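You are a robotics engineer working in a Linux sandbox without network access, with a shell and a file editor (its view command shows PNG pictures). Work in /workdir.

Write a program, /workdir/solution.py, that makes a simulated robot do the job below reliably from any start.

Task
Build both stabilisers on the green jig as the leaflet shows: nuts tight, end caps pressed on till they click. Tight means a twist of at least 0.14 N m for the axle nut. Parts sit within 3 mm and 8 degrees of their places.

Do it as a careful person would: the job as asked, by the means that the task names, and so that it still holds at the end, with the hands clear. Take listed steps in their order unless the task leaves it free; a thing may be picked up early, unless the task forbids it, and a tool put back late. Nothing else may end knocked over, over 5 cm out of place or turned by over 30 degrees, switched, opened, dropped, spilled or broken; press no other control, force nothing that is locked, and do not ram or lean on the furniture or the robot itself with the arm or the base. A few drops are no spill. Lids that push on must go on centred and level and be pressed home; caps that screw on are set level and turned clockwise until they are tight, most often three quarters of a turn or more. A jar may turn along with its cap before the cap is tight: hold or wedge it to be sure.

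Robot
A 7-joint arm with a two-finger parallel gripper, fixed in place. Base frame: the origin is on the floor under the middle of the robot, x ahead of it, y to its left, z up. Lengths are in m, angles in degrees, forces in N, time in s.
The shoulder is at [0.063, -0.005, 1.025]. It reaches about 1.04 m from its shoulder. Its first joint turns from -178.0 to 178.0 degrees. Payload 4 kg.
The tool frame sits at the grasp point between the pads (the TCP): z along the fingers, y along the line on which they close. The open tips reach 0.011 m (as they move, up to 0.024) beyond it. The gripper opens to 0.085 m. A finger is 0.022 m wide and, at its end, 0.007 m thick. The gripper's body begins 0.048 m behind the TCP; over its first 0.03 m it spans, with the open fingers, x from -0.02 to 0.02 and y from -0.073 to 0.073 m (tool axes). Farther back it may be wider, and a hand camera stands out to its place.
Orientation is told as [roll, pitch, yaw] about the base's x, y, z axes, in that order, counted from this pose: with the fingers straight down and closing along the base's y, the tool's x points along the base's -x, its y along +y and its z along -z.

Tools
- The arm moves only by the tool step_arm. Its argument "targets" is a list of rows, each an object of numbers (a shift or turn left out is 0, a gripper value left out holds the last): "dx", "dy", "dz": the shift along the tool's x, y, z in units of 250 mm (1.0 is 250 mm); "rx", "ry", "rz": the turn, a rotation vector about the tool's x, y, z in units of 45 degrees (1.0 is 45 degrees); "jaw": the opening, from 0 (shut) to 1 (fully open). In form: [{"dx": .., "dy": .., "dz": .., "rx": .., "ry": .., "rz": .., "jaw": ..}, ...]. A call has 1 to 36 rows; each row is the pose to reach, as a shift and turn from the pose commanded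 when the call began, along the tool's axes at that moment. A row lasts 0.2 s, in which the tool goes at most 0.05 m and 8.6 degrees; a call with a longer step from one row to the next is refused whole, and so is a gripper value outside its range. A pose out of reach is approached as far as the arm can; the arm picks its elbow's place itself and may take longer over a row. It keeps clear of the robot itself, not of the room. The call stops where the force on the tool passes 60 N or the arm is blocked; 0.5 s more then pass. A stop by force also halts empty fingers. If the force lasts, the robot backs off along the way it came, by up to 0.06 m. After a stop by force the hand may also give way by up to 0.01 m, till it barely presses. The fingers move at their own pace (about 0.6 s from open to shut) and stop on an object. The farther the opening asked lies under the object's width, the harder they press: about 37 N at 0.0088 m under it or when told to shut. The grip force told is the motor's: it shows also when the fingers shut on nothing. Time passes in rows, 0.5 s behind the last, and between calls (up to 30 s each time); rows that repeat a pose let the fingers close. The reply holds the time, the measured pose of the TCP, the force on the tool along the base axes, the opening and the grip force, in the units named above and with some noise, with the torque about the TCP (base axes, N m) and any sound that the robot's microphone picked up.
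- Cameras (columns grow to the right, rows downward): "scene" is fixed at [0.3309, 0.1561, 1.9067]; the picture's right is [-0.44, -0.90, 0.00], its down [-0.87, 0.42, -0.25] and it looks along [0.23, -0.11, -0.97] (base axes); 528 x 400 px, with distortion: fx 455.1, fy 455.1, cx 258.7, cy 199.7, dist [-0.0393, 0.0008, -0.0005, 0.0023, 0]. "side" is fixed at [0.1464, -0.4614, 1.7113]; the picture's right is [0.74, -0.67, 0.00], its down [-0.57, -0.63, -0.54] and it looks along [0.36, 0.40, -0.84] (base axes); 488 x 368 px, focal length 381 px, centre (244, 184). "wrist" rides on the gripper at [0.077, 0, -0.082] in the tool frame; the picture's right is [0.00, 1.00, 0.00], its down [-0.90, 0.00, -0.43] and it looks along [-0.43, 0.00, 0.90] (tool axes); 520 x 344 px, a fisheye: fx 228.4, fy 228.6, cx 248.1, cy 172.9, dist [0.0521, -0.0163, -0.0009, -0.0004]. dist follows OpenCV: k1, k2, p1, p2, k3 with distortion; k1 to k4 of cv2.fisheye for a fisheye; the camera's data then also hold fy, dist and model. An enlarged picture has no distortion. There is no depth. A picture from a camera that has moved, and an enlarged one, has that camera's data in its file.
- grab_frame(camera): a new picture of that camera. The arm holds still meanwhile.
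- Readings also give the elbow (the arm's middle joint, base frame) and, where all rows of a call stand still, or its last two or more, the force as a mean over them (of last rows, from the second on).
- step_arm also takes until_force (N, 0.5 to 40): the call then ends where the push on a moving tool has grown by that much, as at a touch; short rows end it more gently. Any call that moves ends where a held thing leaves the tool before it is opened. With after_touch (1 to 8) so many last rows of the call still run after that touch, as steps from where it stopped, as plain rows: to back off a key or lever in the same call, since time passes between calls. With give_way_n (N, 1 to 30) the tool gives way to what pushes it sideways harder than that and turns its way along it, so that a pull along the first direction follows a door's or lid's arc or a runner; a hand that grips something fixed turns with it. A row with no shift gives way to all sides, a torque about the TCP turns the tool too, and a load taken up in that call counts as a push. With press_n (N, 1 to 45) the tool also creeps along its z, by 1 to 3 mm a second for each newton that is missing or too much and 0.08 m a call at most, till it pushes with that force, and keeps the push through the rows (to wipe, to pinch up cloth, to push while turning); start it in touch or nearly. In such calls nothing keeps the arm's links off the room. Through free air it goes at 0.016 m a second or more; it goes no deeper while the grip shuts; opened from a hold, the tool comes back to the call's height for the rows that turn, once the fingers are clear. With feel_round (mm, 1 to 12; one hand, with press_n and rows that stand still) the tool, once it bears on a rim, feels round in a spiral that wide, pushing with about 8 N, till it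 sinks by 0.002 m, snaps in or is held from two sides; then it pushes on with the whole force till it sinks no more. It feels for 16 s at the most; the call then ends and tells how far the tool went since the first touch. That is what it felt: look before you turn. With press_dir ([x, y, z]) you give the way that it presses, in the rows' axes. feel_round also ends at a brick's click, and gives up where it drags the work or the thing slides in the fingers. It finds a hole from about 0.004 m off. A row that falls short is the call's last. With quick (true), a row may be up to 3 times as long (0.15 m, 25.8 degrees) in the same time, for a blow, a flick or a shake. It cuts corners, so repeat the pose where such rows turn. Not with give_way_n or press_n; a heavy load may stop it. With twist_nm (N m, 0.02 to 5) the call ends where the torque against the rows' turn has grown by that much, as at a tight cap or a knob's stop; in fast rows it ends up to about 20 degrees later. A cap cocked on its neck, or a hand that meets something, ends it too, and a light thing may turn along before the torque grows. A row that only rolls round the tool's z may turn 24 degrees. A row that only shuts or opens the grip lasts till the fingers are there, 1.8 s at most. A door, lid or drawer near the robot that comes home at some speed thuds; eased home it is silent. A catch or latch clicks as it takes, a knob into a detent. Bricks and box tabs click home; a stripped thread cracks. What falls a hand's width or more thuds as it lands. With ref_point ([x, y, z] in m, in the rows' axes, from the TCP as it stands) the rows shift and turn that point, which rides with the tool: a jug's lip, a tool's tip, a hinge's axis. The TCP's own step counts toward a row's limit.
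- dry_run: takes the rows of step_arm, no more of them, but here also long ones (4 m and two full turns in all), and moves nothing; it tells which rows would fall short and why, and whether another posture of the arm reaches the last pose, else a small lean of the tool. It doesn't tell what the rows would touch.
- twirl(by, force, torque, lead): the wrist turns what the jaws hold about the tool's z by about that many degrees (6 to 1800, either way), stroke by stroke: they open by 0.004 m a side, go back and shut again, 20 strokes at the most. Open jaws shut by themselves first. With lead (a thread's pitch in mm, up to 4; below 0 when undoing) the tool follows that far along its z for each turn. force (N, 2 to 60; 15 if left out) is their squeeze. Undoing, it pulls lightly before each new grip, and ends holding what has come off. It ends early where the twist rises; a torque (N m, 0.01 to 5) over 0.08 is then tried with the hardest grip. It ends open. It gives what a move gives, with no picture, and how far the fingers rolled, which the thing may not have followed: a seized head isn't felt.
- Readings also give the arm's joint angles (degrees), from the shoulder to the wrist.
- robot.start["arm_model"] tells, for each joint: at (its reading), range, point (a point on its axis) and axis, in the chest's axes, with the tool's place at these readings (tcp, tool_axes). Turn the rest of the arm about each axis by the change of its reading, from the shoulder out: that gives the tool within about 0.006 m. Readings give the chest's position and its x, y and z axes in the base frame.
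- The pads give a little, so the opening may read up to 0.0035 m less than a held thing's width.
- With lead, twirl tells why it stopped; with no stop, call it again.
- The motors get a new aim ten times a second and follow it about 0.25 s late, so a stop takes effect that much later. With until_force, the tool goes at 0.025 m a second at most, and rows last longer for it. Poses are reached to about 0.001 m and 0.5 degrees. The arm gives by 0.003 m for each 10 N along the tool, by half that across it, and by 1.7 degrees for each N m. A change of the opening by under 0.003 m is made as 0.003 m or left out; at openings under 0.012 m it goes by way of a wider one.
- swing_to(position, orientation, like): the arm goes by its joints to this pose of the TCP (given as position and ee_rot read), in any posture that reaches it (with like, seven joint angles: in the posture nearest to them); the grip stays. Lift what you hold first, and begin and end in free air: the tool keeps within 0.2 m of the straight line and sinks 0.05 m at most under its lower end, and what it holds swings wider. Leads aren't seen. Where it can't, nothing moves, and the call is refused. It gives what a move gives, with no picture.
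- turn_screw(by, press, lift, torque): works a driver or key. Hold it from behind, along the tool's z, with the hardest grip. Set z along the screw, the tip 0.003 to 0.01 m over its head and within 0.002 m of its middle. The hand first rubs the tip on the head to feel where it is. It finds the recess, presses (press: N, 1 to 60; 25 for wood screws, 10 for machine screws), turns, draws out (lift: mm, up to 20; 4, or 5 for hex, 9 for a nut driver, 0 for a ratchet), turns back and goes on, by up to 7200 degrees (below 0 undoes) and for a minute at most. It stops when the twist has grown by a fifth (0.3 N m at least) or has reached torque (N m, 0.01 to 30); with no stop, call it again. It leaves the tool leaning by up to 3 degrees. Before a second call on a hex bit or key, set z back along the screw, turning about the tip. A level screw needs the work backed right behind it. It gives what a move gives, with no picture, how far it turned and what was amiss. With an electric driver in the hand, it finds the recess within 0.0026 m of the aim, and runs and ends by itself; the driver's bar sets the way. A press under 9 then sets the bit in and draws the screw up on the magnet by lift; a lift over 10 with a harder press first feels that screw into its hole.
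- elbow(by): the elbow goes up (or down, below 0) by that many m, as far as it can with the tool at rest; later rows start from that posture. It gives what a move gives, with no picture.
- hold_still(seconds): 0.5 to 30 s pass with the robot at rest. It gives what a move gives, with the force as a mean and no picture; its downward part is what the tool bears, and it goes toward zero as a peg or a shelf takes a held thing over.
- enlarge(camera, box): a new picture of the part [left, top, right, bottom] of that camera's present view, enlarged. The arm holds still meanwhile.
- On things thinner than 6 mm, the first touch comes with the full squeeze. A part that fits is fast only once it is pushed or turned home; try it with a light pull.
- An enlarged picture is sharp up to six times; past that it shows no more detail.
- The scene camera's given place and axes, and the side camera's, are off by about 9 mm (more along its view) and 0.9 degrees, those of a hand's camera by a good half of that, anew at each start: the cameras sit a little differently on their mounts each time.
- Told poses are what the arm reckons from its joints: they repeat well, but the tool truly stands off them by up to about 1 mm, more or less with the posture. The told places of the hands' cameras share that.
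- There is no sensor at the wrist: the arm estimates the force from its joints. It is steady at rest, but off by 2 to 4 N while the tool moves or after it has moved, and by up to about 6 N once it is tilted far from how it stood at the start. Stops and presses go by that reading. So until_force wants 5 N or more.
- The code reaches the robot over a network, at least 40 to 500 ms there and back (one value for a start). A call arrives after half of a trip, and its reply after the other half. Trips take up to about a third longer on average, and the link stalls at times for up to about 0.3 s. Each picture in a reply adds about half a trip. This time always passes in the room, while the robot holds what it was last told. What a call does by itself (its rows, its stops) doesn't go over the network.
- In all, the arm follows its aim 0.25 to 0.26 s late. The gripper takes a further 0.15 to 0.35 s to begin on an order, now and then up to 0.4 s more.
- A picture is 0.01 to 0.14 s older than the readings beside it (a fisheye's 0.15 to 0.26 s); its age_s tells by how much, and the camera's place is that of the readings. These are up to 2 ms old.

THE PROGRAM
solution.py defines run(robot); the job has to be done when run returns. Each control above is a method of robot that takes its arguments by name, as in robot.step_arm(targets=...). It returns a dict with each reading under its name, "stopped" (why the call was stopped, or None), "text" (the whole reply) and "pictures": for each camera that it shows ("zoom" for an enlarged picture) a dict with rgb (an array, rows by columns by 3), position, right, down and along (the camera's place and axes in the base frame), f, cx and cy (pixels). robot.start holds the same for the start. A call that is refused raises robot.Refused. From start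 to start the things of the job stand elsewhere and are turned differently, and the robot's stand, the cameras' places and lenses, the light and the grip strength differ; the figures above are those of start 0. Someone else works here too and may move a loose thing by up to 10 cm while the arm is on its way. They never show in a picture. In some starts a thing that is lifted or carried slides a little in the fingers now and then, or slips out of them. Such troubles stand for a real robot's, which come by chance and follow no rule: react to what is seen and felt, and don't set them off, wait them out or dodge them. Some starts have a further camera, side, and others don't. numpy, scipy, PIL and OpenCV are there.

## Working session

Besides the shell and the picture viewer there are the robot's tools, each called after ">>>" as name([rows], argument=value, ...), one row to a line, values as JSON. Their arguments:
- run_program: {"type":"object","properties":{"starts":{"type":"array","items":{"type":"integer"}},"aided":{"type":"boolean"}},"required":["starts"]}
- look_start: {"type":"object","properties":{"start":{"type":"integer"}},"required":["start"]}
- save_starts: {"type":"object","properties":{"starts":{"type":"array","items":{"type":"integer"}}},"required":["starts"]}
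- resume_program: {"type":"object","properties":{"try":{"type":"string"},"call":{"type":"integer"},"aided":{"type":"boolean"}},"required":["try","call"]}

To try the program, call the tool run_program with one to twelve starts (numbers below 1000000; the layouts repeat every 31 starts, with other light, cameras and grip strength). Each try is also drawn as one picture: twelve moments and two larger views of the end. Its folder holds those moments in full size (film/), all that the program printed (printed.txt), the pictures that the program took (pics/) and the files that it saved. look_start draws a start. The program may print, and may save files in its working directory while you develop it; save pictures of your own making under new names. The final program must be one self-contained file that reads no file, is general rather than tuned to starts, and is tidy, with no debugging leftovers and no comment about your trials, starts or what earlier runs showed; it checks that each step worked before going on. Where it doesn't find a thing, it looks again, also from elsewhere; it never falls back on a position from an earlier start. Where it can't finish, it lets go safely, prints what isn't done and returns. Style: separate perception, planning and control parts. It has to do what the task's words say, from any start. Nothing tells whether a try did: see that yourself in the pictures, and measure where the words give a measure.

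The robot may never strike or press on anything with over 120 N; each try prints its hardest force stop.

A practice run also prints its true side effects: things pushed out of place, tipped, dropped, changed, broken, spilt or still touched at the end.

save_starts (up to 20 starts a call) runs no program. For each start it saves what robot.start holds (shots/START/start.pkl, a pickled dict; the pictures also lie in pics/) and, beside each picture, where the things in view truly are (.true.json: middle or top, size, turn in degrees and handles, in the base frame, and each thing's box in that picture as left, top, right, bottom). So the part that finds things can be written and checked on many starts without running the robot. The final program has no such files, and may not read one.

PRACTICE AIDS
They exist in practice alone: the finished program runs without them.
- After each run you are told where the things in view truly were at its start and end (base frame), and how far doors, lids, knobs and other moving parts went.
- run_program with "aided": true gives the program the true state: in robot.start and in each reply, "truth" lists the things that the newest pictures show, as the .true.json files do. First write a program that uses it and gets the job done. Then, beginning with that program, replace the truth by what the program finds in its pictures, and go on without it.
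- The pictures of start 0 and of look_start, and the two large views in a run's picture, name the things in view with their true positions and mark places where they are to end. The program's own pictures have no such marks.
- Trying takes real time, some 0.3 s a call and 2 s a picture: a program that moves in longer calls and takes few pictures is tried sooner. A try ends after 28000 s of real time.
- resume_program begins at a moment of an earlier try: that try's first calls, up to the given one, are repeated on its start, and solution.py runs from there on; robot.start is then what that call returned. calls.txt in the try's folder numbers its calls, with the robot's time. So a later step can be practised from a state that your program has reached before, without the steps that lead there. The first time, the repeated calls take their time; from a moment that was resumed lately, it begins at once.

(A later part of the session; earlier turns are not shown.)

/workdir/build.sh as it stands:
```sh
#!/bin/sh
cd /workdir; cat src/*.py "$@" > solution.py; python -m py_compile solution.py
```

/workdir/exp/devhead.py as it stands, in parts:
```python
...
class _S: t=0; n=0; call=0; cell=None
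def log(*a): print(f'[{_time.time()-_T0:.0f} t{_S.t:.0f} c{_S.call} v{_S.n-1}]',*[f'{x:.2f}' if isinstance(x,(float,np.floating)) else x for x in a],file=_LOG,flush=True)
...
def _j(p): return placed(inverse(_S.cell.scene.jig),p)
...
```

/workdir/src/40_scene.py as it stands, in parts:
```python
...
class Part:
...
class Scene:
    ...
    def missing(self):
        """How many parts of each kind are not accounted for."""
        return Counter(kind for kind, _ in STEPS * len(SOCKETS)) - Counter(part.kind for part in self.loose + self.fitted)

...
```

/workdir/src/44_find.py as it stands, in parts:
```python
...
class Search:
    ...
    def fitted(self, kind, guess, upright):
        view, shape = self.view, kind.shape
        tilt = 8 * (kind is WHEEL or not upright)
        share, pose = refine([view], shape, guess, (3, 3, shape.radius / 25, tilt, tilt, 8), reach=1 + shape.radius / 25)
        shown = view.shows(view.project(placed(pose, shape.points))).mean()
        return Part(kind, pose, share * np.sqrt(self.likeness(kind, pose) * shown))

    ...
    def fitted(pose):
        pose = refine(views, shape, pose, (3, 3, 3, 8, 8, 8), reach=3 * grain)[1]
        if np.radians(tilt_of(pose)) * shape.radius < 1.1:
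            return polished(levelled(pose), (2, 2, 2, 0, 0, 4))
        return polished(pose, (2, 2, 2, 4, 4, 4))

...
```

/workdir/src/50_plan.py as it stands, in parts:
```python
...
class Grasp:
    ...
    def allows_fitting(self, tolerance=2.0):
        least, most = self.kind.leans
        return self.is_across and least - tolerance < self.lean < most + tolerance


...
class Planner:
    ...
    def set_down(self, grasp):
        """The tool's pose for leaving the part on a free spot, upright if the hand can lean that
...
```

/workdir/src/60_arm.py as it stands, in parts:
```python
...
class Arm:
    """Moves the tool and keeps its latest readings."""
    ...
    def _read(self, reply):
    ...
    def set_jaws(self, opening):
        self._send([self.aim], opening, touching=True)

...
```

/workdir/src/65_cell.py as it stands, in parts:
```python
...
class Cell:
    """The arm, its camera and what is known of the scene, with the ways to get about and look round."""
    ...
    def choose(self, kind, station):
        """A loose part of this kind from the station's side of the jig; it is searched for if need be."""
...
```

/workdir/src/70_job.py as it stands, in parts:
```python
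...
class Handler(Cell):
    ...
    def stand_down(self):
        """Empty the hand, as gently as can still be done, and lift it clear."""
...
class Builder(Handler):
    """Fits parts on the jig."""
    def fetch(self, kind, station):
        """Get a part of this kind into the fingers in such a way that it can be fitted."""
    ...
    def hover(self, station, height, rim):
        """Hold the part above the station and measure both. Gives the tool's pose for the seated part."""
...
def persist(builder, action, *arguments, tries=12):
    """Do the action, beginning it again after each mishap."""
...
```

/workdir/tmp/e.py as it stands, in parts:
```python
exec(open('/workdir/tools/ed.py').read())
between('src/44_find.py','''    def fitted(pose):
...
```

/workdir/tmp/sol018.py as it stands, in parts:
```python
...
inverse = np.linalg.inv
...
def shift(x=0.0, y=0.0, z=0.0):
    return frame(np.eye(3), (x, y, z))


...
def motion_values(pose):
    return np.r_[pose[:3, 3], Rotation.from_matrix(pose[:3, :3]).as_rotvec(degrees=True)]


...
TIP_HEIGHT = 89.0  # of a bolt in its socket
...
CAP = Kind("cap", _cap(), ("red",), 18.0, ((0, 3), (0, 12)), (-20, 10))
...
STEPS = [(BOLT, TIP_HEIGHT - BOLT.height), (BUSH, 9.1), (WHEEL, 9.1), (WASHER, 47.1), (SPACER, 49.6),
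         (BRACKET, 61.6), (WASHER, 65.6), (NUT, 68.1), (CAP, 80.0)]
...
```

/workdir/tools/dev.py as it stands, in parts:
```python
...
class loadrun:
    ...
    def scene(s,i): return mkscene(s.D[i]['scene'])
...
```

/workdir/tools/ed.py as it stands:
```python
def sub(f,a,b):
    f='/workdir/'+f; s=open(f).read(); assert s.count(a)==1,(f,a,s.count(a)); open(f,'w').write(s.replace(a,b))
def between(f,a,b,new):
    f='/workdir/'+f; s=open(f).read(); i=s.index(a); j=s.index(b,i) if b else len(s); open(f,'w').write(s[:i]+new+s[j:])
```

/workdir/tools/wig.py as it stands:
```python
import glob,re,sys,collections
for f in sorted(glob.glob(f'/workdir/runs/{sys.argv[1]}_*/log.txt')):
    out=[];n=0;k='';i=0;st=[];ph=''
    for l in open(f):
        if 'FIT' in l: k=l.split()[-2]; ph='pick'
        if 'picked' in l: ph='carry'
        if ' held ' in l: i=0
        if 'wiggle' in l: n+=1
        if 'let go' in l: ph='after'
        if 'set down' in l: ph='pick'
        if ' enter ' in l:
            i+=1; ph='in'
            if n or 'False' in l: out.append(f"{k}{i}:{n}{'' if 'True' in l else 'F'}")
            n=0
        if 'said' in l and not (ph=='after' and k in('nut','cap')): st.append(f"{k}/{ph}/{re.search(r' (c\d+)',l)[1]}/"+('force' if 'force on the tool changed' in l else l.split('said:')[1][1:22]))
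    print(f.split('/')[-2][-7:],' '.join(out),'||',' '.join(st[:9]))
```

```bash
cd /workdir && cat > exp/drops.py <<'E'

_S.drop=False; _S.armed=False; _S.broken=set(); _S.kinds=None
def _skip(self,nut,height,station): pass
Builder.tighten=_skip
_send0=Arm._send
def _send1(self,poses,opening=None,touching=False,**options):
    if not _S.armed: return _send0(self,poses,opening,touching,**options)
    _S.armed=_S.drop=False
    k=0 if _S.rng.random()<.35 else int(_S.rng.integers(0,min(len(poses),34)))
    rows=[dict(zip(("dx","dy","dz","rx","ry","rz"),(motion_values(inverse(self.aim)@p)/[250,250,250,45,45,45]).tolist())) for p in poses[:k+3]]
    rows[k]['jaw']=min((self.opening+10)/85,1)
    self._read(self.robot.step_arm(targets=rows)); self.aim=self.pose
    log('DROP row',k,'of',len(poses),_j(self.pose[:3,3]))
    self.set_jaws(0)
    return False
Arm._send=_send1
_travel0=Cell.travel
def _travel1(self,goal):
    _S.armed=bool(_S.drop and self.held and self.held.allows_fitting())
    _travel0(self,goal)
Cell.travel=_travel1
def _mock(b,kind,height,station):
    b.fetch(kind,station)
    if _S.drop: b.hover(station,height,TIP_HEIGHT)
    b.set_down(); b.scene.fitted.append(b.scene.loose.pop())
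def _run(robot):
    b=Builder(robot); _S.rng=np.random.default_rng(int(abs(robot.start['position'][0])*1e4)); _S.drop=False
    persist(b,b.calibrate); persist(b,b.survey)
    for kind,height in STEPS:
        for st in b.scene.stations:
            _S.drop=_S.kinds is None or kind in _S.kinds; t=_S.t
            try:
                if kind is CAP or st.name in _S.broken: persist(b,_mock,b,kind,height,st,tries=7)
                else: persist(b,b.fit,kind,height,st,tries=7)
                log('RESULT ok',kind.name,st.name,_S.t-t)
            except GiveUp as e:
                log('RESULT FAIL',kind.name,st.name,_S.t-t,e); _S.broken.add(st.name); st.served=False; _S.drop=False; b.lost_at=None
                b.stand_down()
                same=[p for p in b.scene.loose if p.kind is kind]
                if b.scene.missing()[kind] or not same: b.scene.fitted.append(Part(kind,b.scene.jig@shift(0,400,-22)))
                else:
                    p=b.choose(kind,st); b.scene.loose.remove(p); b.scene.fitted.append(p)
print=lambda *a: None
E
./build.sh exp/devhead.py exp/drops.py
```

```text
(no output)
```

>>> run_program(starts=[62,63,65,67,69,72,75,77])

```text
start 62: the program crashed; ended at 10 s after 2 calls; force stops 0; side effects: none; picture: runs/021_start62/film.png
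truly, at the start (base frame, m): stabiliser jig middle [0.665, 0.07, 0.818], turned -90.0 degrees; axle bolt middle [0.612, 0.305, 0.796], turned -21.0 degrees; brass bush middle [0.553, 0.413, 0.771], turned -93.0 degrees; stabiliser wheel middle [0.554, 0.526, 0.77], turned -173.0 degrees; wide washer middle [0.6, 0.359, 0.762], turned -93.0 degrees; wide washer middle [0.55, 0.361, 0.762], turned -93.0 degrees; spacer middle [0.426, 0.255, 0.746], turned 11.0 degrees; cranked bracket middle [0.554, 0.266, 0.796], turned -93.0 degrees; axle bolt middle [0.437, -0.128, 0.784], turned 107.0 degrees; brass bush middle [0.547, -0.271, 0.771], turned -90.0 degrees; stabiliser wheel middle [0.489, -0.437, 0.769], turned 63.0 degrees; wide washer middle [0.597, -0.219, 0.762], turned -90.0 degrees; wide washer middle [0.547, -0.219, 0.762], turned -90.0 degrees; spacer middle [0.559, -0.168, 0.758], turned -86.0 degrees; cranked bracket middle [0.557, -0.124, 0.796], turned -90.0 degrees; axle nut middle [0.468, 0.2, 0.745], turned 56.0 degrees
truly, at the end (base frame, m): stabiliser jig middle [0.665, 0.07, 0.818], turned -90.0 degrees; axle bolt middle [0.612, 0.305, 0.796], turned -21.0 degrees; brass bush middle [0.553, 0.413, 0.771], turned -93.0 degrees; stabiliser wheel middle [0.554, 0.526, 0.77], turned -173.0 degrees; wide washer middle [0.6, 0.359, 0.762], turned -93.0 degrees; wide washer middle [0.55, 0.361, 0.762], turned -93.0 degrees; spacer middle [0.426, 0.255, 0.746], turned 11.0 degrees; cranked bracket middle [0.554, 0.266, 0.796], turned -93.0 degrees; axle bolt middle [0.437, -0.128, 0.784], turned 107.0 degrees; brass bush middle [0.547, -0.271, 0.771], turned -90.0 degrees; stabiliser wheel middle [0.489, -0.437, 0.769], turned 63.0 degrees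; wide washer middle [0.597, -0.219, 0.762], turned -90.0 degrees; wide washer middle [0.547, -0.219, 0.762], turned -90.0 degrees; spacer middle [0.559, -0.168, 0.758], turned -86.0 degrees; cranked bracket middle [0.557, -0.124, 0.796], turned -90.0 degrees; axle nut middle [0.468, 0.2, 0.745], turned 56.0 degrees
Traceback (most recent call last):
  File "solution.py", line 2015, in run
    try: _run(robot)
         ~~~~^^^^^^^
  File "solution.py", line 2045, in _run
    persist(b,b.calibrate); persist(b,b.survey)
    ~~~~~~~^^^^^^^^^^^^^^^
  File "solution.py", line 1935, in persist
    return action(*arguments)
  File "solution.py", line 1557, in calibrate
    self.find_jig()
    ~~~~~~~~~~~~~^^
  File "solution.py", line 1531, in find_jig
    self.unwind()
    ~~~~~~~~~~~^^
  File "solution.py", line 1971, in _w
    if after: after(r,b,*a,**k)
              ~~~~~^^^^^^^^^^^^
  File "solution.py", line 1986, in <lambda>
    _wrap(Cell,'unwind',lambda r,b,s: log('unwind',b,s.arm.joints),lambda s:s.arm.joints)
                                      ~~~^^^^^^^^^^^^^^^^^^^^^^^^^
  File "solution.py", line 1961, in log
    def log(*a): print(f'[{_time.time()-_T0:.0f} t{_S.t:.0f} c{_S.call} v{_S.n-1}]',*[f'{x:.2f}' if isinstance(x,(float,np.floating)) else x for x in a],file=_LOG,flush=True)
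                 ~~~~~^^^^^^^^^^^^^^^^^^^^^^^^^^^^^^^^^^^^^^^^^^^^^^^^^^^^^^^^^^^^^^^^^^^^^^^^^^^^^^^^^^^^^^^^^^^^^^^^^^^^^^^^^^^^^^^^^^^^^^^^^^^^^^^^^^^^^^^^^^^^^^^^^^^^^^^^
TypeError: <lambda>() got an unexpected keyword argument 'file'

During handling of the above exception, another exception occurred:

Traceback (most recent call last):
  File "solution.py", line 2016, in run
    except BaseException: log('CRASH',_tb.format_exc()); raise
                          ~~~^^^^^^^^^^^^^^^^^^^^^^^^^^
  File "solution.py", line 1961, in log
    def log(*a): print(f'[{_time.time()-_T0:.0f} t{_S.t:.0f} c{_S.call} v{_S.n-1}]',*[f'{x:.2f}' if isinstance(x,(float,np.floating)) else x for x in a],file=_LOG,flush=True)
                 ~~~~~^^^^^^^^^^^^^^^^^^^^^^^^^^^^^^^^^^^^^^^^^^^^^^^^^^^^^^^^^^^^^^^^^^^^^^^^^^^^^^^^^^^^^^^^^^^^^^^^^^^^^^^^^^^^^^^^^^^^^^^^^^^^^^^^^^^^^^^^^^^^^^^^^^^^^^^^
TypeError: <lambda>() got an unexpected keyword argument 'file'

start 63: the program crashed; ended at 8 s after 2 calls; force stops 0; side effects: none; picture: runs/021_start63/film.png
truly, at the start (base frame, m): stabiliser jig middle [0.35, 0.449, 0.818], turned -45.0 degrees; axle bolt middle [-0.041, 0.545, 0.784], turned -173.0 degrees; brass bush middle [0.008, 0.625, 0.771], turned -33.0 degrees; stabiliser wheel middle [-0.139, 0.708, 0.768], turned 40.0 degrees; wide washer middle [0.079, 0.638, 0.762], turned -33.0 degrees; wide washer middle [0.051, 0.596, 0.762], turned -33.0 degrees; spacer middle [0.021, 0.404, 0.746], turned -24.0 degrees; cranked bracket middle [0.135, 0.551, 0.796], turned -33.0 degrees; axle bolt middle [0.391, 0.053, 0.784], turned -16.0 degrees; brass bush middle [0.511, 0.119, 0.771], turned -45.0 degrees; stabiliser wheel middle [0.618, -0.034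, 0.766], turned -142.0 degrees; wide washer middle [0.509, 0.191, 0.762], turned -45.0 degrees; wide washer middle [0.474, 0.156, 0.762], turned -45.0 degrees; spacer middle [0.368, 0.126, 0.746], turned 33.0 degrees; cranked bracket middle [0.413, 0.229, 0.796], turned -45.0 degrees; axle nut middle [0.06, 0.499, 0.757], turned 147.0 degrees
truly, at the end (base frame, m): stabiliser jig middle [0.35, 0.449, 0.818], turned -45.0 degrees; axle bolt middle [-0.041, 0.545, 0.784], turned -173.0 degrees; brass bush middle [0.008, 0.625, 0.771], turned -33.0 degrees; stabiliser wheel middle [-0.139, 0.708, 0.768], turned 40.0 degrees; wide washer middle [0.079, 0.638, 0.762], turned -33.0 degrees; wide washer middle [0.051, 0.596, 0.762], turned -33.0 degrees; spacer middle [0.021, 0.404, 0.746], turned -24.0 degrees; cranked bracket middle [0.135, 0.551, 0.796], turned -33.0 degrees; axle bolt middle [0.391, 0.053, 0.784], turned -16.0 degrees; brass bush middle [0.511, 0.119, 0.771], turned -45.0 degrees; stabiliser wheel middle [0.618, -0.034, 0.766], turned -142.0 degrees; wide washer middle [0.509, 0.191, 0.762], turned -45.0 degrees; wide washer middle [0.474, 0.156, 0.762], turned -45.0 degrees; spacer middle [0.368, 0.126, 0.746], turned 33.0 degrees; cranked bracket middle [0.413, 0.229, 0.796], turned -45.0 degrees; axle nut middle [0.06, 0.499, 0.757], turned 147.0 degrees
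Traceback (most recent call last):
  File "solution.py", line 2015, in run
    try: _run(robot)
         ~~~~^^^^^^^
  File "solution.py", line 2045, in _run
    persist(b,b.calibrate); persist(b,b.survey)
    ~~~~~~~^^^^^^^^^^^^^^^
  File "solution.py", line 1935, in persist
    return action(*arguments)
  File "solution.py", line 1557, in calibrate
    self.find_jig()
    ~~~~~~~~~~~~~^^
  File "solution.py", line 1531, in find_jig
    self.unwind()
    ~~~~~~~~~~~^^
  File "solution.py", line 1971, in _w
    if after: after(r,b,*a,**k)
              ~~~~~^^^^^^^^^^^^
  File "solution.py", line 1986, in <lambda>
    _wrap(Cell,'unwind',lambda r,b,s: log('unwind',b,s.arm.joints),lambda s:s.arm.joints)
                                      ~~~^^^^^^^^^^^^^^^^^^^^^^^^^
  File "solution.py", line 1961, in log
    def log(*a): print(f'[{_time.time()-_T0:.0f} t{_S.t:.0f} c{_S.call} v{_S.n-1}]',*[f'{x:.2f}' if isinstance(x,(float,np.floating)) else x for x in a],file=_LOG,flush=True)
                 ~~~~~^^^^^^^^^^^^^^^^^^^^^^^^^^^^^^^^^^^^^^^^^^^^^^^^^^^^^^^^^^^^^^^^^^^^^^^^^^^^^^^^^^^^^^^^^^^^^^^^^^^^^^^^^^^^^^^^^^^^^^^^^^^^^^^^^^^^^^^^^^^^^^^^^^^^^^^^
TypeError: <lambda>() got an unexpected keyword argument 'file'

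During handling of the above exception, another exception occurred:

Traceback (most recent call last):
  File "solution.py", line 2016, in run
    except BaseException: log('CRASH',_tb.format_exc()); raise
                          ~~~^^^^^^^^^^^^^^^^^^^^^^^^^^
  File "solution.py", line 1961, in log
    def log(*a): print(f'[{_time.time()-_T0:.0f} t{_S.t:.0f} c{_S.call} v{_S.n-1}]',*[f'{x:.2f}' if isinstance(x,(float,np.floating)) else x for x in a],file=_LOG,flush=True)
                 ~~~~~^^^^^^^^^^^^^^^^^^^^^^^^^^^^^^^^^^^^^^^^^^^^^^^^^^^^^^^^^^^^^^^^^^^^^^^^^^^^^^^^^^^^^^^^^^^^^^^^^^^^^^^^^^^^^^^^^^^^^^^^^^^^^^^^^^^^^^^^^^^^^^^^^^^^^^^^
TypeError: <lambda>() got an unexpected keyword argument 'file'

start 65: the program crashed; ended at 7 s after 2 calls; force stops 0; side effects: none; picture: runs/021_start65/film.png
truly, at the start (base frame, m): stabiliser jig middle [0.456, 0.484, 0.818], turned -45.0 degrees; axle bolt middle [0.067, 0.644, 0.796], turned 57.0 degrees; brass bush middle [0.115, 0.66, 0.771], turned -46.0 degrees; stabiliser wheel middle [-0.024, 0.697, 0.77], turned -118.0 degrees; wide washer middle [0.188, 0.658, 0.762], turned -46.0 degrees; wide washer middle [0.152, 0.623, 0.762], turned -46.0 degrees; spacer middle [0.198, 0.605, 0.758], turned 54.0 degrees; cranked bracket middle [0.225, 0.561, 0.796], turned -46.0 degrees; axle bolt middle [0.755, 0.03, 0.784], turned -66.0 degrees; brass bush middle [0.627, 0.171, 0.771], turned -43.0 degrees; stabiliser wheel middle [0.636, 0.054, 0.77], turned 41.0 degrees; wide washer middle [0.624, 0.243, 0.762], turned -43.0 degrees; wide washer middle [0.59, 0.207, 0.762], turned -43.0 degrees; spacer middle [0.452, 0.164, 0.746], turned 12.0 degrees; cranked bracket middle [0.527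, 0.278, 0.796], turned -43.0 degrees; axle nut middle [0.135, 0.468, 0.745], turned -4.0 degrees
truly, at the end (base frame, m): stabiliser jig middle [0.456, 0.484, 0.818], turned -45.0 degrees; axle bolt middle [0.067, 0.644, 0.796], turned 57.0 degrees; brass bush middle [0.115, 0.66, 0.771], turned -46.0 degrees; stabiliser wheel middle [-0.024, 0.697, 0.77], turned -118.0 degrees; wide washer middle [0.188, 0.658, 0.762], turned -46.0 degrees; wide washer middle [0.152, 0.623, 0.762], turned -46.0 degrees; spacer middle [0.198, 0.605, 0.758], turned 54.0 degrees; cranked bracket middle [0.225, 0.561, 0.796], turned -46.0 degrees; axle bolt middle [0.755, 0.03, 0.784], turned -66.0 degrees; brass bush middle [0.627, 0.171, 0.771], turned -43.0 degrees; stabiliser wheel middle [0.636, 0.054, 0.77], turned 41.0 degrees; wide washer middle [0.624, 0.243, 0.762], turned -43.0 degrees; wide washer middle [0.59, 0.207, 0.762], turned -43.0 degrees; spacer middle [0.452, 0.164, 0.746], turned 12.0 degrees; cranked bracket middle [0.527, 0.278, 0.796], turned -43.0 degrees; axle nut middle [0.135, 0.468, 0.745], turned -4.0 degrees
Traceback (most recent call last):
  File "solution.py", line 2015, in run
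    try: _run(robot)
         ~~~~^^^^^^^
  File "solution.py", line 2045, in _run
    persist(b,b.calibrate); persist(b,b.survey)
    ~~~~~~~^^^^^^^^^^^^^^^
  File "solution.py", line 1935, in persist
    return action(*arguments)
  File "solution.py", line 1557, in calibrate
    self.find_jig()
    ~~~~~~~~~~~~~^^
  File "solution.py", line 1531, in find_jig
    self.unwind()
    ~~~~~~~~~~~^^
  File "solution.py", line 1971, in _w
    if after: after(r,b,*a,**k)
              ~~~~~^^^^^^^^^^^^
  File "solution.py", line 1986, in <lambda>
    _wrap(Cell,'unwind',lambda r,b,s: log('unwind',b,s.arm.joints),lambda s:s.arm.joints)
                                      ~~~^^^^^^^^^^^^^^^^^^^^^^^^^
  File "solution.py", line 1961, in log
    def log(*a): print(f'[{_time.time()-_T0:.0f} t{_S.t:.0f} c{_S.call} v{_S.n-1}]',*[f'{x:.2f}' if isinstance(x,(float,np.floating)) else x for x in a],file=_LOG,flush=True)
                 ~~~~~^^^^^^^^^^^^^^^^^^^^^^^^^^^^^^^^^^^^^^^^^^^^^^^^^^^^^^^^^^^^^^^^^^^^^^^^^^^^^^^^^^^^^^^^^^^^^^^^^^^^^^^^^^^^^^^^^^^^^^^^^^^^^^^^^^^^^^^^^^^^^^^^^^^^^^^^
TypeError: <lambda>() got an unexpected keyword argument 'file'

During handling of the above exception, another exception occurred:

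Traceback (most recent call last):
  File "solution.py", line 2016, in run
    except BaseException: log('CRASH',_tb.format_exc()); raise
                          ~~~^^^^^^^^^^^^^^^^^^^^^^^^^^
  File "solution.py", line 1961, in log
    def log(*a): print(f'[{_time.time()-_T0:.0f} t{_S.t:.0f} c{_S.call} v{_S.n-1}]',*[f'{x:.2f}' if isinstance(x,(float,np.floating)) else x for x in a],file=_LOG,flush=True)
                 ~~~~~^^^^^^^^^^^^^^^^^^^^^^^^^^^^^^^^^^^^^^^^^^^^^^^^^^^^^^^^^^^^^^^^^^^^^^^^^^^^^^^^^^^^^^^^^^^^^^^^^^^^^^^^^^^^^^^^^^^^^^^^^^^^^^^^^^^^^^^^^^^^^^^^^^^^^^^^
TypeError: <lambda>() got an unexpected keyword argument 'file'

start 67: the program crashed; ended at 6 s after 2 calls; force stops 0; side effects: none; picture: runs/021_start67/film.png
truly, at the start (base frame, m): stabiliser jig middle [0.456, 0.555, 0.818], turned -45.0 degrees; axle bolt middle [0.127, 0.863, 0.784], turned -51.0 degrees; brass bush middle [0.126, 0.716, 0.771], turned -45.0 degrees; stabiliser wheel middle [0.01, 0.789, 0.77], turned -148.0 degrees; wide washer middle [0.198, 0.714, 0.762], turned -45.0 degrees; wide washer middle [0.163, 0.679, 0.762], turned -45.0 degrees; spacer middle [0.236, 0.458, 0.746], turned 95.0 degrees; cranked bracket middle [0.236, 0.618, 0.796], turned -45.0 degrees; axle bolt middle [0.456, 0.219, 0.784], turned 55.0 degrees; brass bush middle [0.625, 0.238, 0.771], turned -43.0 degrees; stabiliser wheel middle [0.714, 0.11, 0.77], turned 176.0 degrees; wide washer middle [0.621, 0.31, 0.762], turned -43.0 degrees; wide washer middle [0.587, 0.273, 0.762], turned -43.0 degrees; spacer middle [0.501, 0.177, 0.746], turned -105.0 degrees; cranked bracket middle [0.523, 0.344, 0.796], turned -43.0 degrees; axle nut middle [0.105, 0.689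, 0.757], turned -132.0 degrees
truly, at the end (base frame, m): stabiliser jig middle [0.456, 0.555, 0.818], turned -45.0 degrees; axle bolt middle [0.127, 0.863, 0.784], turned -51.0 degrees; brass bush middle [0.126, 0.716, 0.771], turned -45.0 degrees; stabiliser wheel middle [0.01, 0.789, 0.77], turned -148.0 degrees; wide washer middle [0.198, 0.714, 0.762], turned -45.0 degrees; wide washer middle [0.163, 0.679, 0.762], turned -45.0 degrees; spacer middle [0.236, 0.458, 0.746], turned 95.0 degrees; cranked bracket middle [0.236, 0.618, 0.796], turned -45.0 degrees; axle bolt middle [0.456, 0.219, 0.784], turned 55.0 degrees; brass bush middle [0.625, 0.238, 0.771], turned -43.0 degrees; stabiliser wheel middle [0.714, 0.11, 0.77], turned 176.0 degrees; wide washer middle [0.621, 0.31, 0.762], turned -43.0 degrees; wide washer middle [0.587, 0.273, 0.762], turned -43.0 degrees; spacer middle [0.501, 0.177, 0.746], turned -105.0 degrees; cranked bracket middle [0.523, 0.344, 0.796], turned -43.0 degrees; axle nut middle [0.105, 0.689, 0.757], turned -132.0 degrees
Traceback (most recent call last):
  File "solution.py", line 2015, in run
    try: _run(robot)
         ~~~~^^^^^^^
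  File "solution.py", line 2045, in _run
    persist(b,b.calibrate); persist(b,b.survey)
    ~~~~~~~^^^^^^^^^^^^^^^
  File "solution.py", line 1935, in persist
    return action(*arguments)
  File "solution.py", line 1557, in calibrate
    self.find_jig()
    ~~~~~~~~~~~~~^^
  File "solution.py", line 1531, in find_jig
    self.unwind()
    ~~~~~~~~~~~^^
  File "solution.py", line 1971, in _w
    if after: after(r,b,*a,**k)
              ~~~~~^^^^^^^^^^^^
  File "solution.py", line 1986, in <lambda>
    _wrap(Cell,'unwind',lambda r,b,s: log('unwind',b,s.arm.joints),lambda s:s.arm.joints)
                                      ~~~^^^^^^^^^^^^^^^^^^^^^^^^^
  File "solution.py", line 1961, in log
    def log(*a): print(f'[{_time.time()-_T0:.0f} t{_S.t:.0f} c{_S.call} v{_S.n-1}]',*[f'{x:.2f}' if isinstance(x,(float,np.floating)) else x for x in a],file=_LOG,flush=True)
                 ~~~~~^^^^^^^^^^^^^^^^^^^^^^^^^^^^^^^^^^^^^^^^^^^^^^^^^^^^^^^^^^^^^^^^^^^^^^^^^^^^^^^^^^^^^^^^^^^^^^^^^^^^^^^^^^^^^^^^^^^^^^^^^^^^^^^^^^^^^^^^^^^^^^^^^^^^^^^^
TypeError: <lambda>() got an unexpected keyword argument 'file'

During handling of the above exception, another exception occurred:

Traceback (most recent call last):
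  File "solution.py", line 2016, in run
    except BaseException: log('CRASH',_tb.format_exc()); raise
                          ~~~^^^^^^^^^^^^^^^^^^^^^^^^^^
  File "solution.py", line 1961, in log
    def log(*a): print(f'[{_time.time()-_T0:.0f} t{_S.t:.0f} c{_S.call} v{_S.n-1}]',*[f'{x:.2f}' if isinstance(x,(float,np.floating)) else x for x in a],file=_LOG,flush=True)
                 ~~~~~^^^^^^^^^^^^^^^^^^^^^^^^^^^^^^^^^^^^^^^^^^^^^^^^^^^^^^^^^^^^^^^^^^^^^^^^^^^^^^^^^^^^^^^^^^^^^^^^^^^^^^^^^^^^^^^^^^^^^^^^^^^^^^^^^^^^^^^^^^^^^^^^^^^^^^^^
TypeError: <lambda>() got an unexpected keyword argument 'file'

start 69: the program crashed; ended at 10 s after 2 calls; force stops 0; side effects: none; picture: runs/021_start69/film.png
truly, at the start (base frame, m): stabiliser jig middle [0.491, 0.52, 0.818], turned -45.0 degrees; axle bolt middle [0.028, 0.804, 0.784], turned 14.0 degrees; brass bush middle [0.168, 0.677, 0.771], turned -46.0 degrees; stabiliser wheel middle [0.107, 0.74, 0.77], turned -46.0 degrees; wide washer middle [0.24, 0.674, 0.762], turned -46.0 degrees; wide washer middle [0.204, 0.64, 0.762], turned -46.0 degrees; spacer middle [0.148, 0.536, 0.746], turned -136.0 degrees; cranked bracket middle [0.277, 0.578, 0.796], turned -46.0 degrees; axle bolt middle [0.616, 0.293, 0.796], turned 85.0 degrees; brass bush middle [0.66, 0.207, 0.771], turned -47.0 degrees; stabiliser wheel middle [0.771, 0.074, 0.767], turned 119.0 degrees; wide washer middle [0.661, 0.279, 0.762], turned -47.0 degrees; wide washer middle [0.625, 0.245, 0.762], turned -47.0 degrees; spacer middle [0.486, 0.209, 0.746], turned 168.0 degrees; cranked bracket middle [0.566, 0.32, 0.796], turned -47.0 degrees; axle nut middle [0.283, 0.689, 0.749], turned -134.0 degrees
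truly, at the end (base frame, m): stabiliser jig middle [0.491, 0.52, 0.818], turned -45.0 degrees; axle bolt middle [0.028, 0.804, 0.784], turned 14.0 degrees; brass bush middle [0.168, 0.677, 0.771], turned -46.0 degrees; stabiliser wheel middle [0.107, 0.74, 0.77], turned -46.0 degrees; wide washer middle [0.24, 0.674, 0.762], turned -46.0 degrees; wide washer middle [0.204, 0.64, 0.762], turned -46.0 degrees; spacer middle [0.148, 0.536, 0.746], turned -136.0 degrees; cranked bracket middle [0.277, 0.578, 0.796], turned -46.0 degrees; axle bolt middle [0.616, 0.293, 0.796], turned 85.0 degrees; brass bush middle [0.66, 0.207, 0.771], turned -47.0 degrees; stabiliser wheel middle [0.771, 0.074, 0.767], turned 119.0 degrees; wide washer middle [0.661, 0.279, 0.762], turned -47.0 degrees; wide washer middle [0.625, 0.245, 0.762], turned -47.0 degrees; spacer middle [0.486, 0.209, 0.746], turned 168.0 degrees; cranked bracket middle [0.566, 0.32, 0.796], turned -47.0 degrees; axle nut middle [0.283, 0.689, 0.749], turned -134.0 degrees
Traceback (most recent call last):
  File "solution.py", line 2015, in run
    try: _run(robot)
         ~~~~^^^^^^^
  File "solution.py", line 2045, in _run
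    persist(b,b.calibrate); persist(b,b.survey)
    ~~~~~~~^^^^^^^^^^^^^^^
  File "solution.py", line 1935, in persist
    return action(*arguments)
  File "solution.py", line 1557, in calibrate
    self.find_jig()
    ~~~~~~~~~~~~~^^
  File "solution.py", line 1531, in find_jig
    self.unwind()
    ~~~~~~~~~~~^^
  File "solution.py", line 1971, in _w
    if after: after(r,b,*a,**k)
              ~~~~~^^^^^^^^^^^^
  File "solution.py", line 1986, in <lambda>
    _wrap(Cell,'unwind',lambda r,b,s: log('unwind',b,s.arm.joints),lambda s:s.arm.joints)
                                      ~~~^^^^^^^^^^^^^^^^^^^^^^^^^
  File "solution.py", line 1961, in log
    def log(*a): print(f'[{_time.time()-_T0:.0f} t{_S.t:.0f} c{_S.call} v{_S.n-1}]',*[f'{x:.2f}' if isinstance(x,(float,np.floating)) else x for x in a],file=_LOG,flush=True)
                 ~~~~~^^^^^^^^^^^^^^^^^^^^^^^^^^^^^^^^^^^^^^^^^^^^^^^^^^^^^^^^^^^^^^^^^^^^^^^^^^^^^^^^^^^^^^^^^^^^^^^^^^^^^^^^^^^^^^^^^^^^^^^^^^^^^^^^^^^^^^^^^^^^^^^^^^^^^^^^
TypeError: <lambda>() got an unexpected keyword argument 'file'

During handling of the above exception, another exception occurred:

Traceback (most recent call last):
  File "solution.py", line 2016, in run
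    except BaseException: log('CRASH',_tb.format_exc()); raise
                          ~~~^^^^^^^^^^^^^^^^^^^^^^^^^^
  File "solution.py", line 1961, in log
    def log(*a): print(f'[{_time.time()-_T0:.0f} t{_S.t:.0f} c{_S.call} v{_S.n-1}]',*[f'{x:.2f}' if isinstance(x,(float,np.floating)) else x for x in a],file=_LOG,flush=True)
                 ~~~~~^^^^^^^^^^^^^^^^^^^^^^^^^^^^^^^^^^^^^^^^^^^^^^^^^^^^^^^^^^^^^^^^^^^^^^^^^^^^^^^^^^^^^^^^^^^^^^^^^^^^^^^^^^^^^^^^^^^^^^^^^^^^^^^^^^^^^^^^^^^^^^^^^^^^^^^^
TypeError: <lambda>() got an unexpected keyword argument 'file'

start 72: the program crashed; ended at 7 s after 2 calls; force stops 0; side effects: none; picture: runs/021_start72/film.png
truly, at the start (base frame, m): stabiliser jig middle [0.491, 0.449, 0.818], turned -45.0 degrees; axle bolt middle [0.187, 0.436, 0.784], turned -33.0 degrees; brass bush middle [0.161, 0.61, 0.771], turned -45.0 degrees; stabiliser wheel middle [0.122, 0.707, 0.77], turned -119.0 degrees; wide washer middle [0.233, 0.608, 0.762], turned -45.0 degrees; wide washer middle [0.198, 0.573, 0.762], turned -45.0 degrees; spacer middle [-0.015, 0.628, 0.746], turned 93.0 degrees; cranked bracket middle [0.272, 0.512, 0.796], turned -45.0 degrees; axle bolt middle [0.68, 0.16, 0.796], turned -44.0 degrees; brass bush middle [0.65, 0.126, 0.771], turned -44.0 degrees; stabiliser wheel middle [0.741, 0.02, 0.77], turned -61.0 degrees; wide washer middle [0.648, 0.199, 0.762], turned -44.0 degrees; wide washer middle [0.613, 0.163, 0.762], turned -44.0 degrees; spacer middle [0.568, 0.074, 0.749], turned -43.0 degrees; cranked bracket middle [0.551, 0.236, 0.796], turned -44.0 degrees; axle nut middle [0.1, 0.573, 0.757], turned 142.0 degrees
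truly, at the end (base frame, m): stabiliser jig middle [0.491, 0.449, 0.818], turned -45.0 degrees; axle bolt middle [0.187, 0.436, 0.784], turned -33.0 degrees; brass bush middle [0.161, 0.61, 0.771], turned -45.0 degrees; stabiliser wheel middle [0.122, 0.707, 0.77], turned -119.0 degrees; wide washer middle [0.233, 0.608, 0.762], turned -45.0 degrees; wide washer middle [0.198, 0.573, 0.762], turned -45.0 degrees; spacer middle [-0.015, 0.628, 0.746], turned 93.0 degrees; cranked bracket middle [0.272, 0.512, 0.796], turned -45.0 degrees; axle bolt middle [0.68, 0.16, 0.796], turned -44.0 degrees; brass bush middle [0.65, 0.126, 0.771], turned -44.0 degrees; stabiliser wheel middle [0.741, 0.02, 0.77], turned -61.0 degrees; wide washer middle [0.648, 0.199, 0.762], turned -44.0 degrees; wide washer middle [0.613, 0.163, 0.762], turned -44.0 degrees; spacer middle [0.568, 0.074, 0.749], turned -43.0 degrees; cranked bracket middle [0.551, 0.236, 0.796], turned -44.0 degrees; axle nut middle [0.1, 0.573, 0.757], turned 142.0 degrees
Traceback (most recent call last):
  File "solution.py", line 2015, in run
    try: _run(robot)
         ~~~~^^^^^^^
  File "solution.py", line 2045, in _run
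    persist(b,b.calibrate); persist(b,b.survey)
    ~~~~~~~^^^^^^^^^^^^^^^
  File "solution.py", line 1935, in persist
    return action(*arguments)
  File "solution.py", line 1557, in calibrate
    self.find_jig()
    ~~~~~~~~~~~~~^^
  File "solution.py", line 1531, in find_jig
    self.unwind()
    ~~~~~~~~~~~^^
  File "solution.py", line 1971, in _w
    if after: after(r,b,*a,**k)
              ~~~~~^^^^^^^^^^^^
  File "solution.py", line 1986, in <lambda>
    _wrap(Cell,'unwind',lambda r,b,s: log('unwind',b,s.arm.joints),lambda s:s.arm.joints)
                                      ~~~^^^^^^^^^^^^^^^^^^^^^^^^^
  File "solution.py", line 1961, in log
    def log(*a): print(f'[{_time.time()-_T0:.0f} t{_S.t:.0f} c{_S.call} v{_S.n-1}]',*[f'{x:.2f}' if isinstance(x,(float,np.floating)) else x for x in a],file=_LOG,flush=True)
                 ~~~~~^^^^^^^^^^^^^^^^^^^^^^^^^^^^^^^^^^^^^^^^^^^^^^^^^^^^^^^^^^^^^^^^^^^^^^^^^^^^^^^^^^^^^^^^^^^^^^^^^^^^^^^^^^^^^^^^^^^^^^^^^^^^^^^^^^^^^^^^^^^^^^^^^^^^^^^^
TypeError: <lambda>() got an unexpected keyword argument 'file'

During handling of the above exception, another exception occurred:

Traceback (most recent call last):
  File "solution.py", line 2016, in run
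    except BaseException: log('CRASH',_tb.format_exc()); raise
                          ~~~^^^^^^^^^^^^^^^^^^^^^^^^^^
  File "solution.py", line 1961, in log
    def log(*a): print(f'[{_time.time()-_T0:.0f} t{_S.t:.0f} c{_S.call} v{_S.n-1}]',*[f'{x:.2f}' if isinstance(x,(float,np.floating)) else x for x in a],file=_LOG,flush=True)
                 ~~~~~^^^^^^^^^^^^^^^^^^^^^^^^^^^^^^^^^^^^^^^^^^^^^^^^^^^^^^^^^^^^^^^^^^^^^^^^^^^^^^^^^^^^^^^^^^^^^^^^^^^^^^^^^^^^^^^^^^^^^^^^^^^^^^^^^^^^^^^^^^^^^^^^^^^^^^^^
TypeError: <lambda>() got an unexpected keyword argument 'file'

start 75: the program crashed; ended at 10 s after 2 calls; force stops 0; side effects: none; picture: runs/021_start75/film.png
truly, at the start (base frame, m): stabiliser jig middle [0.456, 0.484, 0.818], turned -45.0 degrees; axle bolt middle [0.028, 0.549, 0.747], turned -78.0 degrees; brass bush middle [0.124, 0.651, 0.771], turned -48.0 degrees; stabiliser wheel middle [-0.009, 0.75, 0.769], turned 68.0 degrees; wide washer middle [0.196, 0.647, 0.762], turned -48.0 degrees; wide washer middle [0.159, 0.613, 0.762], turned -48.0 degrees; spacer middle [0.277, 0.414, 0.746], turned 176.0 degrees; cranked bracket middle [0.229, 0.549, 0.796], turned -48.0 degrees; axle bolt middle [0.414, 0.335, 0.784], turned 70.0 degrees; brass bush middle [0.617, 0.154, 0.771], turned -45.0 degrees; stabiliser wheel middle [0.614, 0.02, 0.768], turned 61.0 degrees; wide washer middle [0.615, 0.226, 0.762], turned -45.0 degrees; wide washer middle [0.58, 0.191, 0.762], turned -45.0 degrees; spacer middle [0.472, 0.147, 0.746], turned -14.0 degrees; cranked bracket middle [0.519, 0.264, 0.796], turned -45.0 degrees; axle nut middle [0.071, 0.501, 0.745], turned 153.0 degrees
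truly, at the end (base frame, m): stabiliser jig middle [0.456, 0.484, 0.818], turned -45.0 degrees; axle bolt middle [0.028, 0.549, 0.747], turned -78.0 degrees; brass bush middle [0.124, 0.651, 0.771], turned -48.0 degrees; stabiliser wheel middle [-0.009, 0.75, 0.769], turned 68.0 degrees; wide washer middle [0.196, 0.647, 0.762], turned -48.0 degrees; wide washer middle [0.159, 0.613, 0.762], turned -48.0 degrees; spacer middle [0.277, 0.414, 0.746], turned 176.0 degrees; cranked bracket middle [0.229, 0.549, 0.796], turned -48.0 degrees; axle bolt middle [0.414, 0.335, 0.784], turned 70.0 degrees; brass bush middle [0.617, 0.154, 0.771], turned -45.0 degrees; stabiliser wheel middle [0.614, 0.02, 0.768], turned 61.0 degrees; wide washer middle [0.615, 0.226, 0.762], turned -45.0 degrees; wide washer middle [0.58, 0.191, 0.762], turned -45.0 degrees; spacer middle [0.472, 0.147, 0.746], turned -14.0 degrees; cranked bracket middle [0.519, 0.264, 0.796], turned -45.0 degrees; axle nut middle [0.071, 0.501, 0.745], turned 153.0 degrees
Traceback (most recent call last):
  File "solution.py", line 2015, in run
    try: _run(robot)
         ~~~~^^^^^^^
  File "solution.py", line 2045, in _run
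    persist(b,b.calibrate); persist(b,b.survey)
    ~~~~~~~^^^^^^^^^^^^^^^
  File "solution.py", line 1935, in persist
    return action(*arguments)
  File "solution.py", line 1557, in calibrate
    self.find_jig()
    ~~~~~~~~~~~~~^^
  File "solution.py", line 1531, in find_jig
    self.unwind()
    ~~~~~~~~~~~^^
  File "solution.py", line 1971, in _w
    if after: after(r,b,*a,**k)
              ~~~~~^^^^^^^^^^^^
  File "solution.py", line 1986, in <lambda>
    _wrap(Cell,'unwind',lambda r,b,s: log('unwind',b,s.arm.joints),lambda s:s.arm.joints)
                                      ~~~^^^^^^^^^^^^^^^^^^^^^^^^^
  File "solution.py", line 1961, in log
    def log(*a): print(f'[{_time.time()-_T0:.0f} t{_S.t:.0f} c{_S.call} v{_S.n-1}]',*[f'{x:.2f}' if isinstance(x,(float,np.floating)) else x for x in a],file=_LOG,flush=True)
                 ~~~~~^^^^^^^^^^^^^^^^^^^^^^^^^^^^^^^^^^^^^^^^^^^^^^^^^^^^^^^^^^^^^^^^^^^^^^^^^^^^^^^^^^^^^^^^^^^^^^^^^^^^^^^^^^^^^^^^^^^^^^^^^^^^^^^^^^^^^^^^^^^^^^^^^^^^^^^^
TypeError: <lambda>() got an unexpected keyword argument 'file'

During handling of the above exception, another exception occurred:

Traceback (most recent call last):
  File "solution.py", line 2016, in run
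    except BaseException: log('CRASH',_tb.format_exc()); raise
                          ~~~^^^^^^^^^^^^^^^^^^^^^^^^^^
  File "solution.py", line 1961, in log
    def log(*a): print(f'[{_time.time()-_T0:.0f} t{_S.t:.0f} c{_S.call} v{_S.n-1}]',*[f'{x:.2f}' if isinstance(x,(float,np.floating)) else x for x in a],file=_LOG,flush=True)
                 ~~~~~^^^^^^^^^^^^^^^^^^^^^^^^^^^^^^^^^^^^^^^^^^^^^^^^^^^^^^^^^^^^^^^^^^^^^^^^^^^^^^^^^^^^^^^^^^^^^^^^^^^^^^^^^^^^^^^^^^^^^^^^^^^^^^^^^^^^^^^^^^^^^^^^^^^^^^^^
TypeError: <lambda>() got an unexpected keyword argument 'file'

start 77: the program crashed; ended at 6 s after 2 calls; force stops 0; side effects: none; picture: runs/021_start77/film.png
truly, at the start (base frame, m): stabiliser jig middle [0.456, 0.484, 0.818], turned -45.0 degrees; axle bolt middle [0.168, 0.783, 0.77], turned 62.0 degrees; brass bush middle [0.129, 0.636, 0.771], turned -46.0 degrees; stabiliser wheel middle [0.017, 0.784, 0.766], turned 38.0 degrees; wide washer middle [0.201, 0.634, 0.762], turned -46.0 degrees; wide washer middle [0.165, 0.599, 0.762], turned -46.0 degrees; spacer middle [0.15, 0.446, 0.746], turned -22.0 degrees; cranked bracket middle [0.238, 0.537, 0.796], turned -46.0 degrees; axle bolt middle [0.451, 0.126, 0.784], turned 22.0 degrees; brass bush middle [0.619, 0.161, 0.771], turned -42.0 degrees; stabiliser wheel middle [0.684, 0.102, 0.77], turned -42.0 degrees; wide washer middle [0.613, 0.233, 0.762], turned -42.0 degrees; wide washer middle [0.58, 0.195, 0.762], turned -42.0 degrees; spacer middle [0.56, 0.081, 0.749], turned -42.0 degrees; cranked bracket middle [0.515, 0.266, 0.796], turned -42.0 degrees; axle nut middle [0.274, 0.335, 0.745], turned -71.0 degrees
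truly, at the end (base frame, m): stabiliser jig middle [0.456, 0.484, 0.818], turned -45.0 degrees; axle bolt middle [0.168, 0.783, 0.77], turned 62.0 degrees; brass bush middle [0.129, 0.636, 0.771], turned -46.0 degrees; stabiliser wheel middle [0.017, 0.784, 0.766], turned 38.0 degrees; wide washer middle [0.201, 0.634, 0.762], turned -46.0 degrees; wide washer middle [0.165, 0.599, 0.762], turned -46.0 degrees; spacer middle [0.15, 0.446, 0.746], turned -22.0 degrees; cranked bracket middle [0.238, 0.537, 0.796], turned -46.0 degrees; axle bolt middle [0.451, 0.126, 0.784], turned 22.0 degrees; brass bush middle [0.619, 0.161, 0.771], turned -42.0 degrees; stabiliser wheel middle [0.684, 0.102, 0.77], turned -42.0 degrees; wide washer middle [0.613, 0.233, 0.762], turned -42.0 degrees; wide washer middle [0.58, 0.195, 0.762], turned -42.0 degrees; spacer middle [0.56, 0.081, 0.749], turned -42.0 degrees; cranked bracket middle [0.515, 0.266, 0.796], turned -42.0 degrees; axle nut middle [0.274, 0.335, 0.745], turned -71.0 degrees
Traceback (most recent call last):
  File "solution.py", line 2015, in run
    try: _run(robot)
         ~~~~^^^^^^^
  File "solution.py", line 2045, in _run
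    persist(b,b.calibrate); persist(b,b.survey)
    ~~~~~~~^^^^^^^^^^^^^^^
  File "solution.py", line 1935, in persist
    return action(*arguments)
  File "solution.py", line 1557, in calibrate
    self.find_jig()
    ~~~~~~~~~~~~~^^
  File "solution.py", line 1531, in find_jig
    self.unwind()
    ~~~~~~~~~~~^^
  File "solution.py", line 1971, in _w
    if after: after(r,b,*a,**k)
              ~~~~~^^^^^^^^^^^^
  File "solution.py", line 1986, in <lambda>
    _wrap(Cell,'unwind',lambda r,b,s: log('unwind',b,s.arm.joints),lambda s:s.arm.joints)
                                      ~~~^^^^^^^^^^^^^^^^^^^^^^^^^
  File "solution.py", line 1961, in log
    def log(*a): print(f'[{_time.time()-_T0:.0f} t{_S.t:.0f} c{_S.call} v{_S.n-1}]',*[f'{x:.2f}' if isinstance(x,(float,np.floating)) else x for x in a],file=_LOG,flush=True)
                 ~~~~~^^^^^^^^^^^^^^^^^^^^^^^^^^^^^^^^^^^^^^^^^^^^^^^^^^^^^^^^^^^^^^^^^^^^^^^^^^^^^^^^^^^^^^^^^^^^^^^^^^^^^^^^^^^^^^^^^^^^^^^^^^^^^^^^^^^^^^^^^^^^^^^^^^^^^^^^
TypeError: <lambda>() got an unexpected keyword argument 'file'

During handling of the above exception, another exception occurred:

Traceback (most recent call last):
  File "solution.py", line 2016, in run
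    except BaseException: log('CRASH',_tb.format_exc()); raise
                          ~~~^^^^^^^^^^^^^^^^^^^^^^^^^^
  File "solution.py", line 1961, in log
    def log(*a): print(f'[{_time.time()-_T0:.0f} t{_S.t:.0f} c{_S.call} v{_S.n-1}]',*[f'{x:.2f}' if isinstance(x,(float,np.floating)) else x for x in a],file=_LOG,flush=True)
                 ~~~~~^^^^^^^^^^^^^^^^^^^^^^^^^^^^^^^^^^^^^^^^^^^^^^^^^^^^^^^^^^^^^^^^^^^^^^^^^^^^^^^^^^^^^^^^^^^^^^^^^^^^^^^^^^^^^^^^^^^^^^^^^^^^^^^^^^^^^^^^^^^^^^^^^^^^^^^^
TypeError: <lambda>() got an unexpected keyword argument 'file'
```

```bash
cd /workdir; cat > tools/drops.py <<'E'
import glob,re,sys
for f in sorted(glob.glob(f'/workdir/runs/{sys.argv[1]}_*/log.txt')):
    out=[]; m=0; v=''
    for l in open(f):
        if 'MISHAP' in l: m+=1
        if 'DROP' in l: v=re.search(r' (v\d+)',l)[1]
        if 'CRASH' in l or 'leant' in l: out.append(l.strip()[:90])
        if 'RESULT' in l:
            w=l.split('RESULT')[1].split(); t=float(w[3])
            out.append(f"{w[1]}{t:.0f}"+(f"/m{m}{v}" if m>2 or t>190 else '') if w[0]=='ok' else f"**{w[1]} {w[2]} {v} {' '.join(w[4:])}**"); m=0
    print(f.split('/')[-2][-7:],' '.join(out))
E
python tools/drops.py 021
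```

```text
start62 
start63 
start65 
start67 
start69 
start72 
start75 
start77 
```

```bash
cd /workdir && python - <<'E'
exec(open('/workdir/tools/ed.py').read())
sub('exp/drops.py','print=lambda *a: None\n','_print=print\nprint=lambda *a,**k: k and _print(*a,**k)\n')
sub('exp/devhead.py',"log('CRASH',_tb.format_exc()); raise","log('CRASH',_tb.format_exc()); raise SystemExit('crashed, see log.txt') from None")
E
./build.sh exp/devhead.py exp/drops.py
```

```text
(no output)
```

>>> run_program(starts=[77])

```text
start 77: the program ran to its end; ended at 2863 s after 1580 calls; force stops 0; side effects: none; picture: runs/022_start77/film.png
truly, at the start (base frame, m): stabiliser jig middle [0.456, 0.484, 0.818], turned -45.0 degrees; axle bolt middle [0.168, 0.783, 0.77], turned 62.0 degrees; brass bush middle [0.129, 0.636, 0.771], turned -46.0 degrees; stabiliser wheel middle [0.017, 0.784, 0.766], turned 38.0 degrees; wide washer middle [0.201, 0.634, 0.762], turned -46.0 degrees; wide washer middle [0.165, 0.599, 0.762], turned -46.0 degrees; spacer middle [0.15, 0.446, 0.746], turned -22.0 degrees; cranked bracket middle [0.238, 0.537, 0.796], turned -46.0 degrees; axle bolt middle [0.451, 0.126, 0.784], turned 22.0 degrees; brass bush middle [0.619, 0.161, 0.771], turned -42.0 degrees; stabiliser wheel middle [0.684, 0.102, 0.77], turned -42.0 degrees; wide washer middle [0.613, 0.233, 0.762], turned -42.0 degrees; wide washer middle [0.58, 0.195, 0.762], turned -42.0 degrees; spacer middle [0.56, 0.081, 0.749], turned -42.0 degrees; cranked bracket middle [0.515, 0.266, 0.796], turned -42.0 degrees; axle nut middle [0.274, 0.335, 0.745], turned -71.0 degrees
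truly, at the end (base frame, m): stabiliser jig middle [0.456, 0.484, 0.818], turned -45.0 degrees; axle bolt middle [0.372, 0.502, 0.807], turned 75.0 degrees; brass bush middle [0.372, 0.502, 0.79], turned -153.0 degrees; stabiliser wheel middle [0.324, 0.5, 0.82], turned -36.0 degrees; wide washer middle [0.359, 0.387, 0.741], turned -32.0 degrees; wide washer middle [0.614, 0.387, 0.741], turned -82.0 degrees; spacer middle [0.331, 0.414, 0.746], turned 134.0 degrees; cranked bracket middle [0.288, 0.546, 0.755], turned -173.0 degrees; axle bolt middle [0.474, 0.4, 0.807], turned 15.0 degrees; brass bush middle [0.474, 0.401, 0.79], turned 82.0 degrees; stabiliser wheel middle [0.473, 0.401, 0.79], turned -37.0 degrees; wide washer middle [0.525, 0.339, 0.741], turned 108.0 degrees; wide washer middle [0.474, 0.401, 0.811], turned -26.0 degrees; spacer middle [0.474, 0.4, 0.818], turned 72.0 degrees; cranked bracket middle [0.689, 0.376, 0.753], turned -60.0 degrees; axle nut middle [0.289, 0.46, 0.745], turned -139.0 degrees
```

```bash
cd /workdir; python tools/drops.py 022; python tools/wig.py 022 | cut -c1-200
```

```text
start77 bolt217/m2v33 bolt73 bush63 bush72 **wheel left v79 too many tries went wrong** wheel104 washer144/m3v207 washer64 spacer124 spacer127 bracket235/m1v257 [3992 t1935 c1091 v337]    said: the upper arm leant on something, up to 5 N [0.3 0.3 0.1] **bracket right v257 no loose bracket was found** washer69 **washer right v362 too many tries went wrong** nut290/m4v395 nut101 cap199/m2v443 cap54
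start77 bolt1:1 wheel1:0F wheel1:0F wheel1:0F wheel1:0F wheel1:0F wheel1:0F wheel2:7 spacer1:2 || bolt/carry/c92/force bush/carry/c213/heard: thud [-1.3  0. bush/carry/c258/heard: thud [ 1.4 -0. bush/
```

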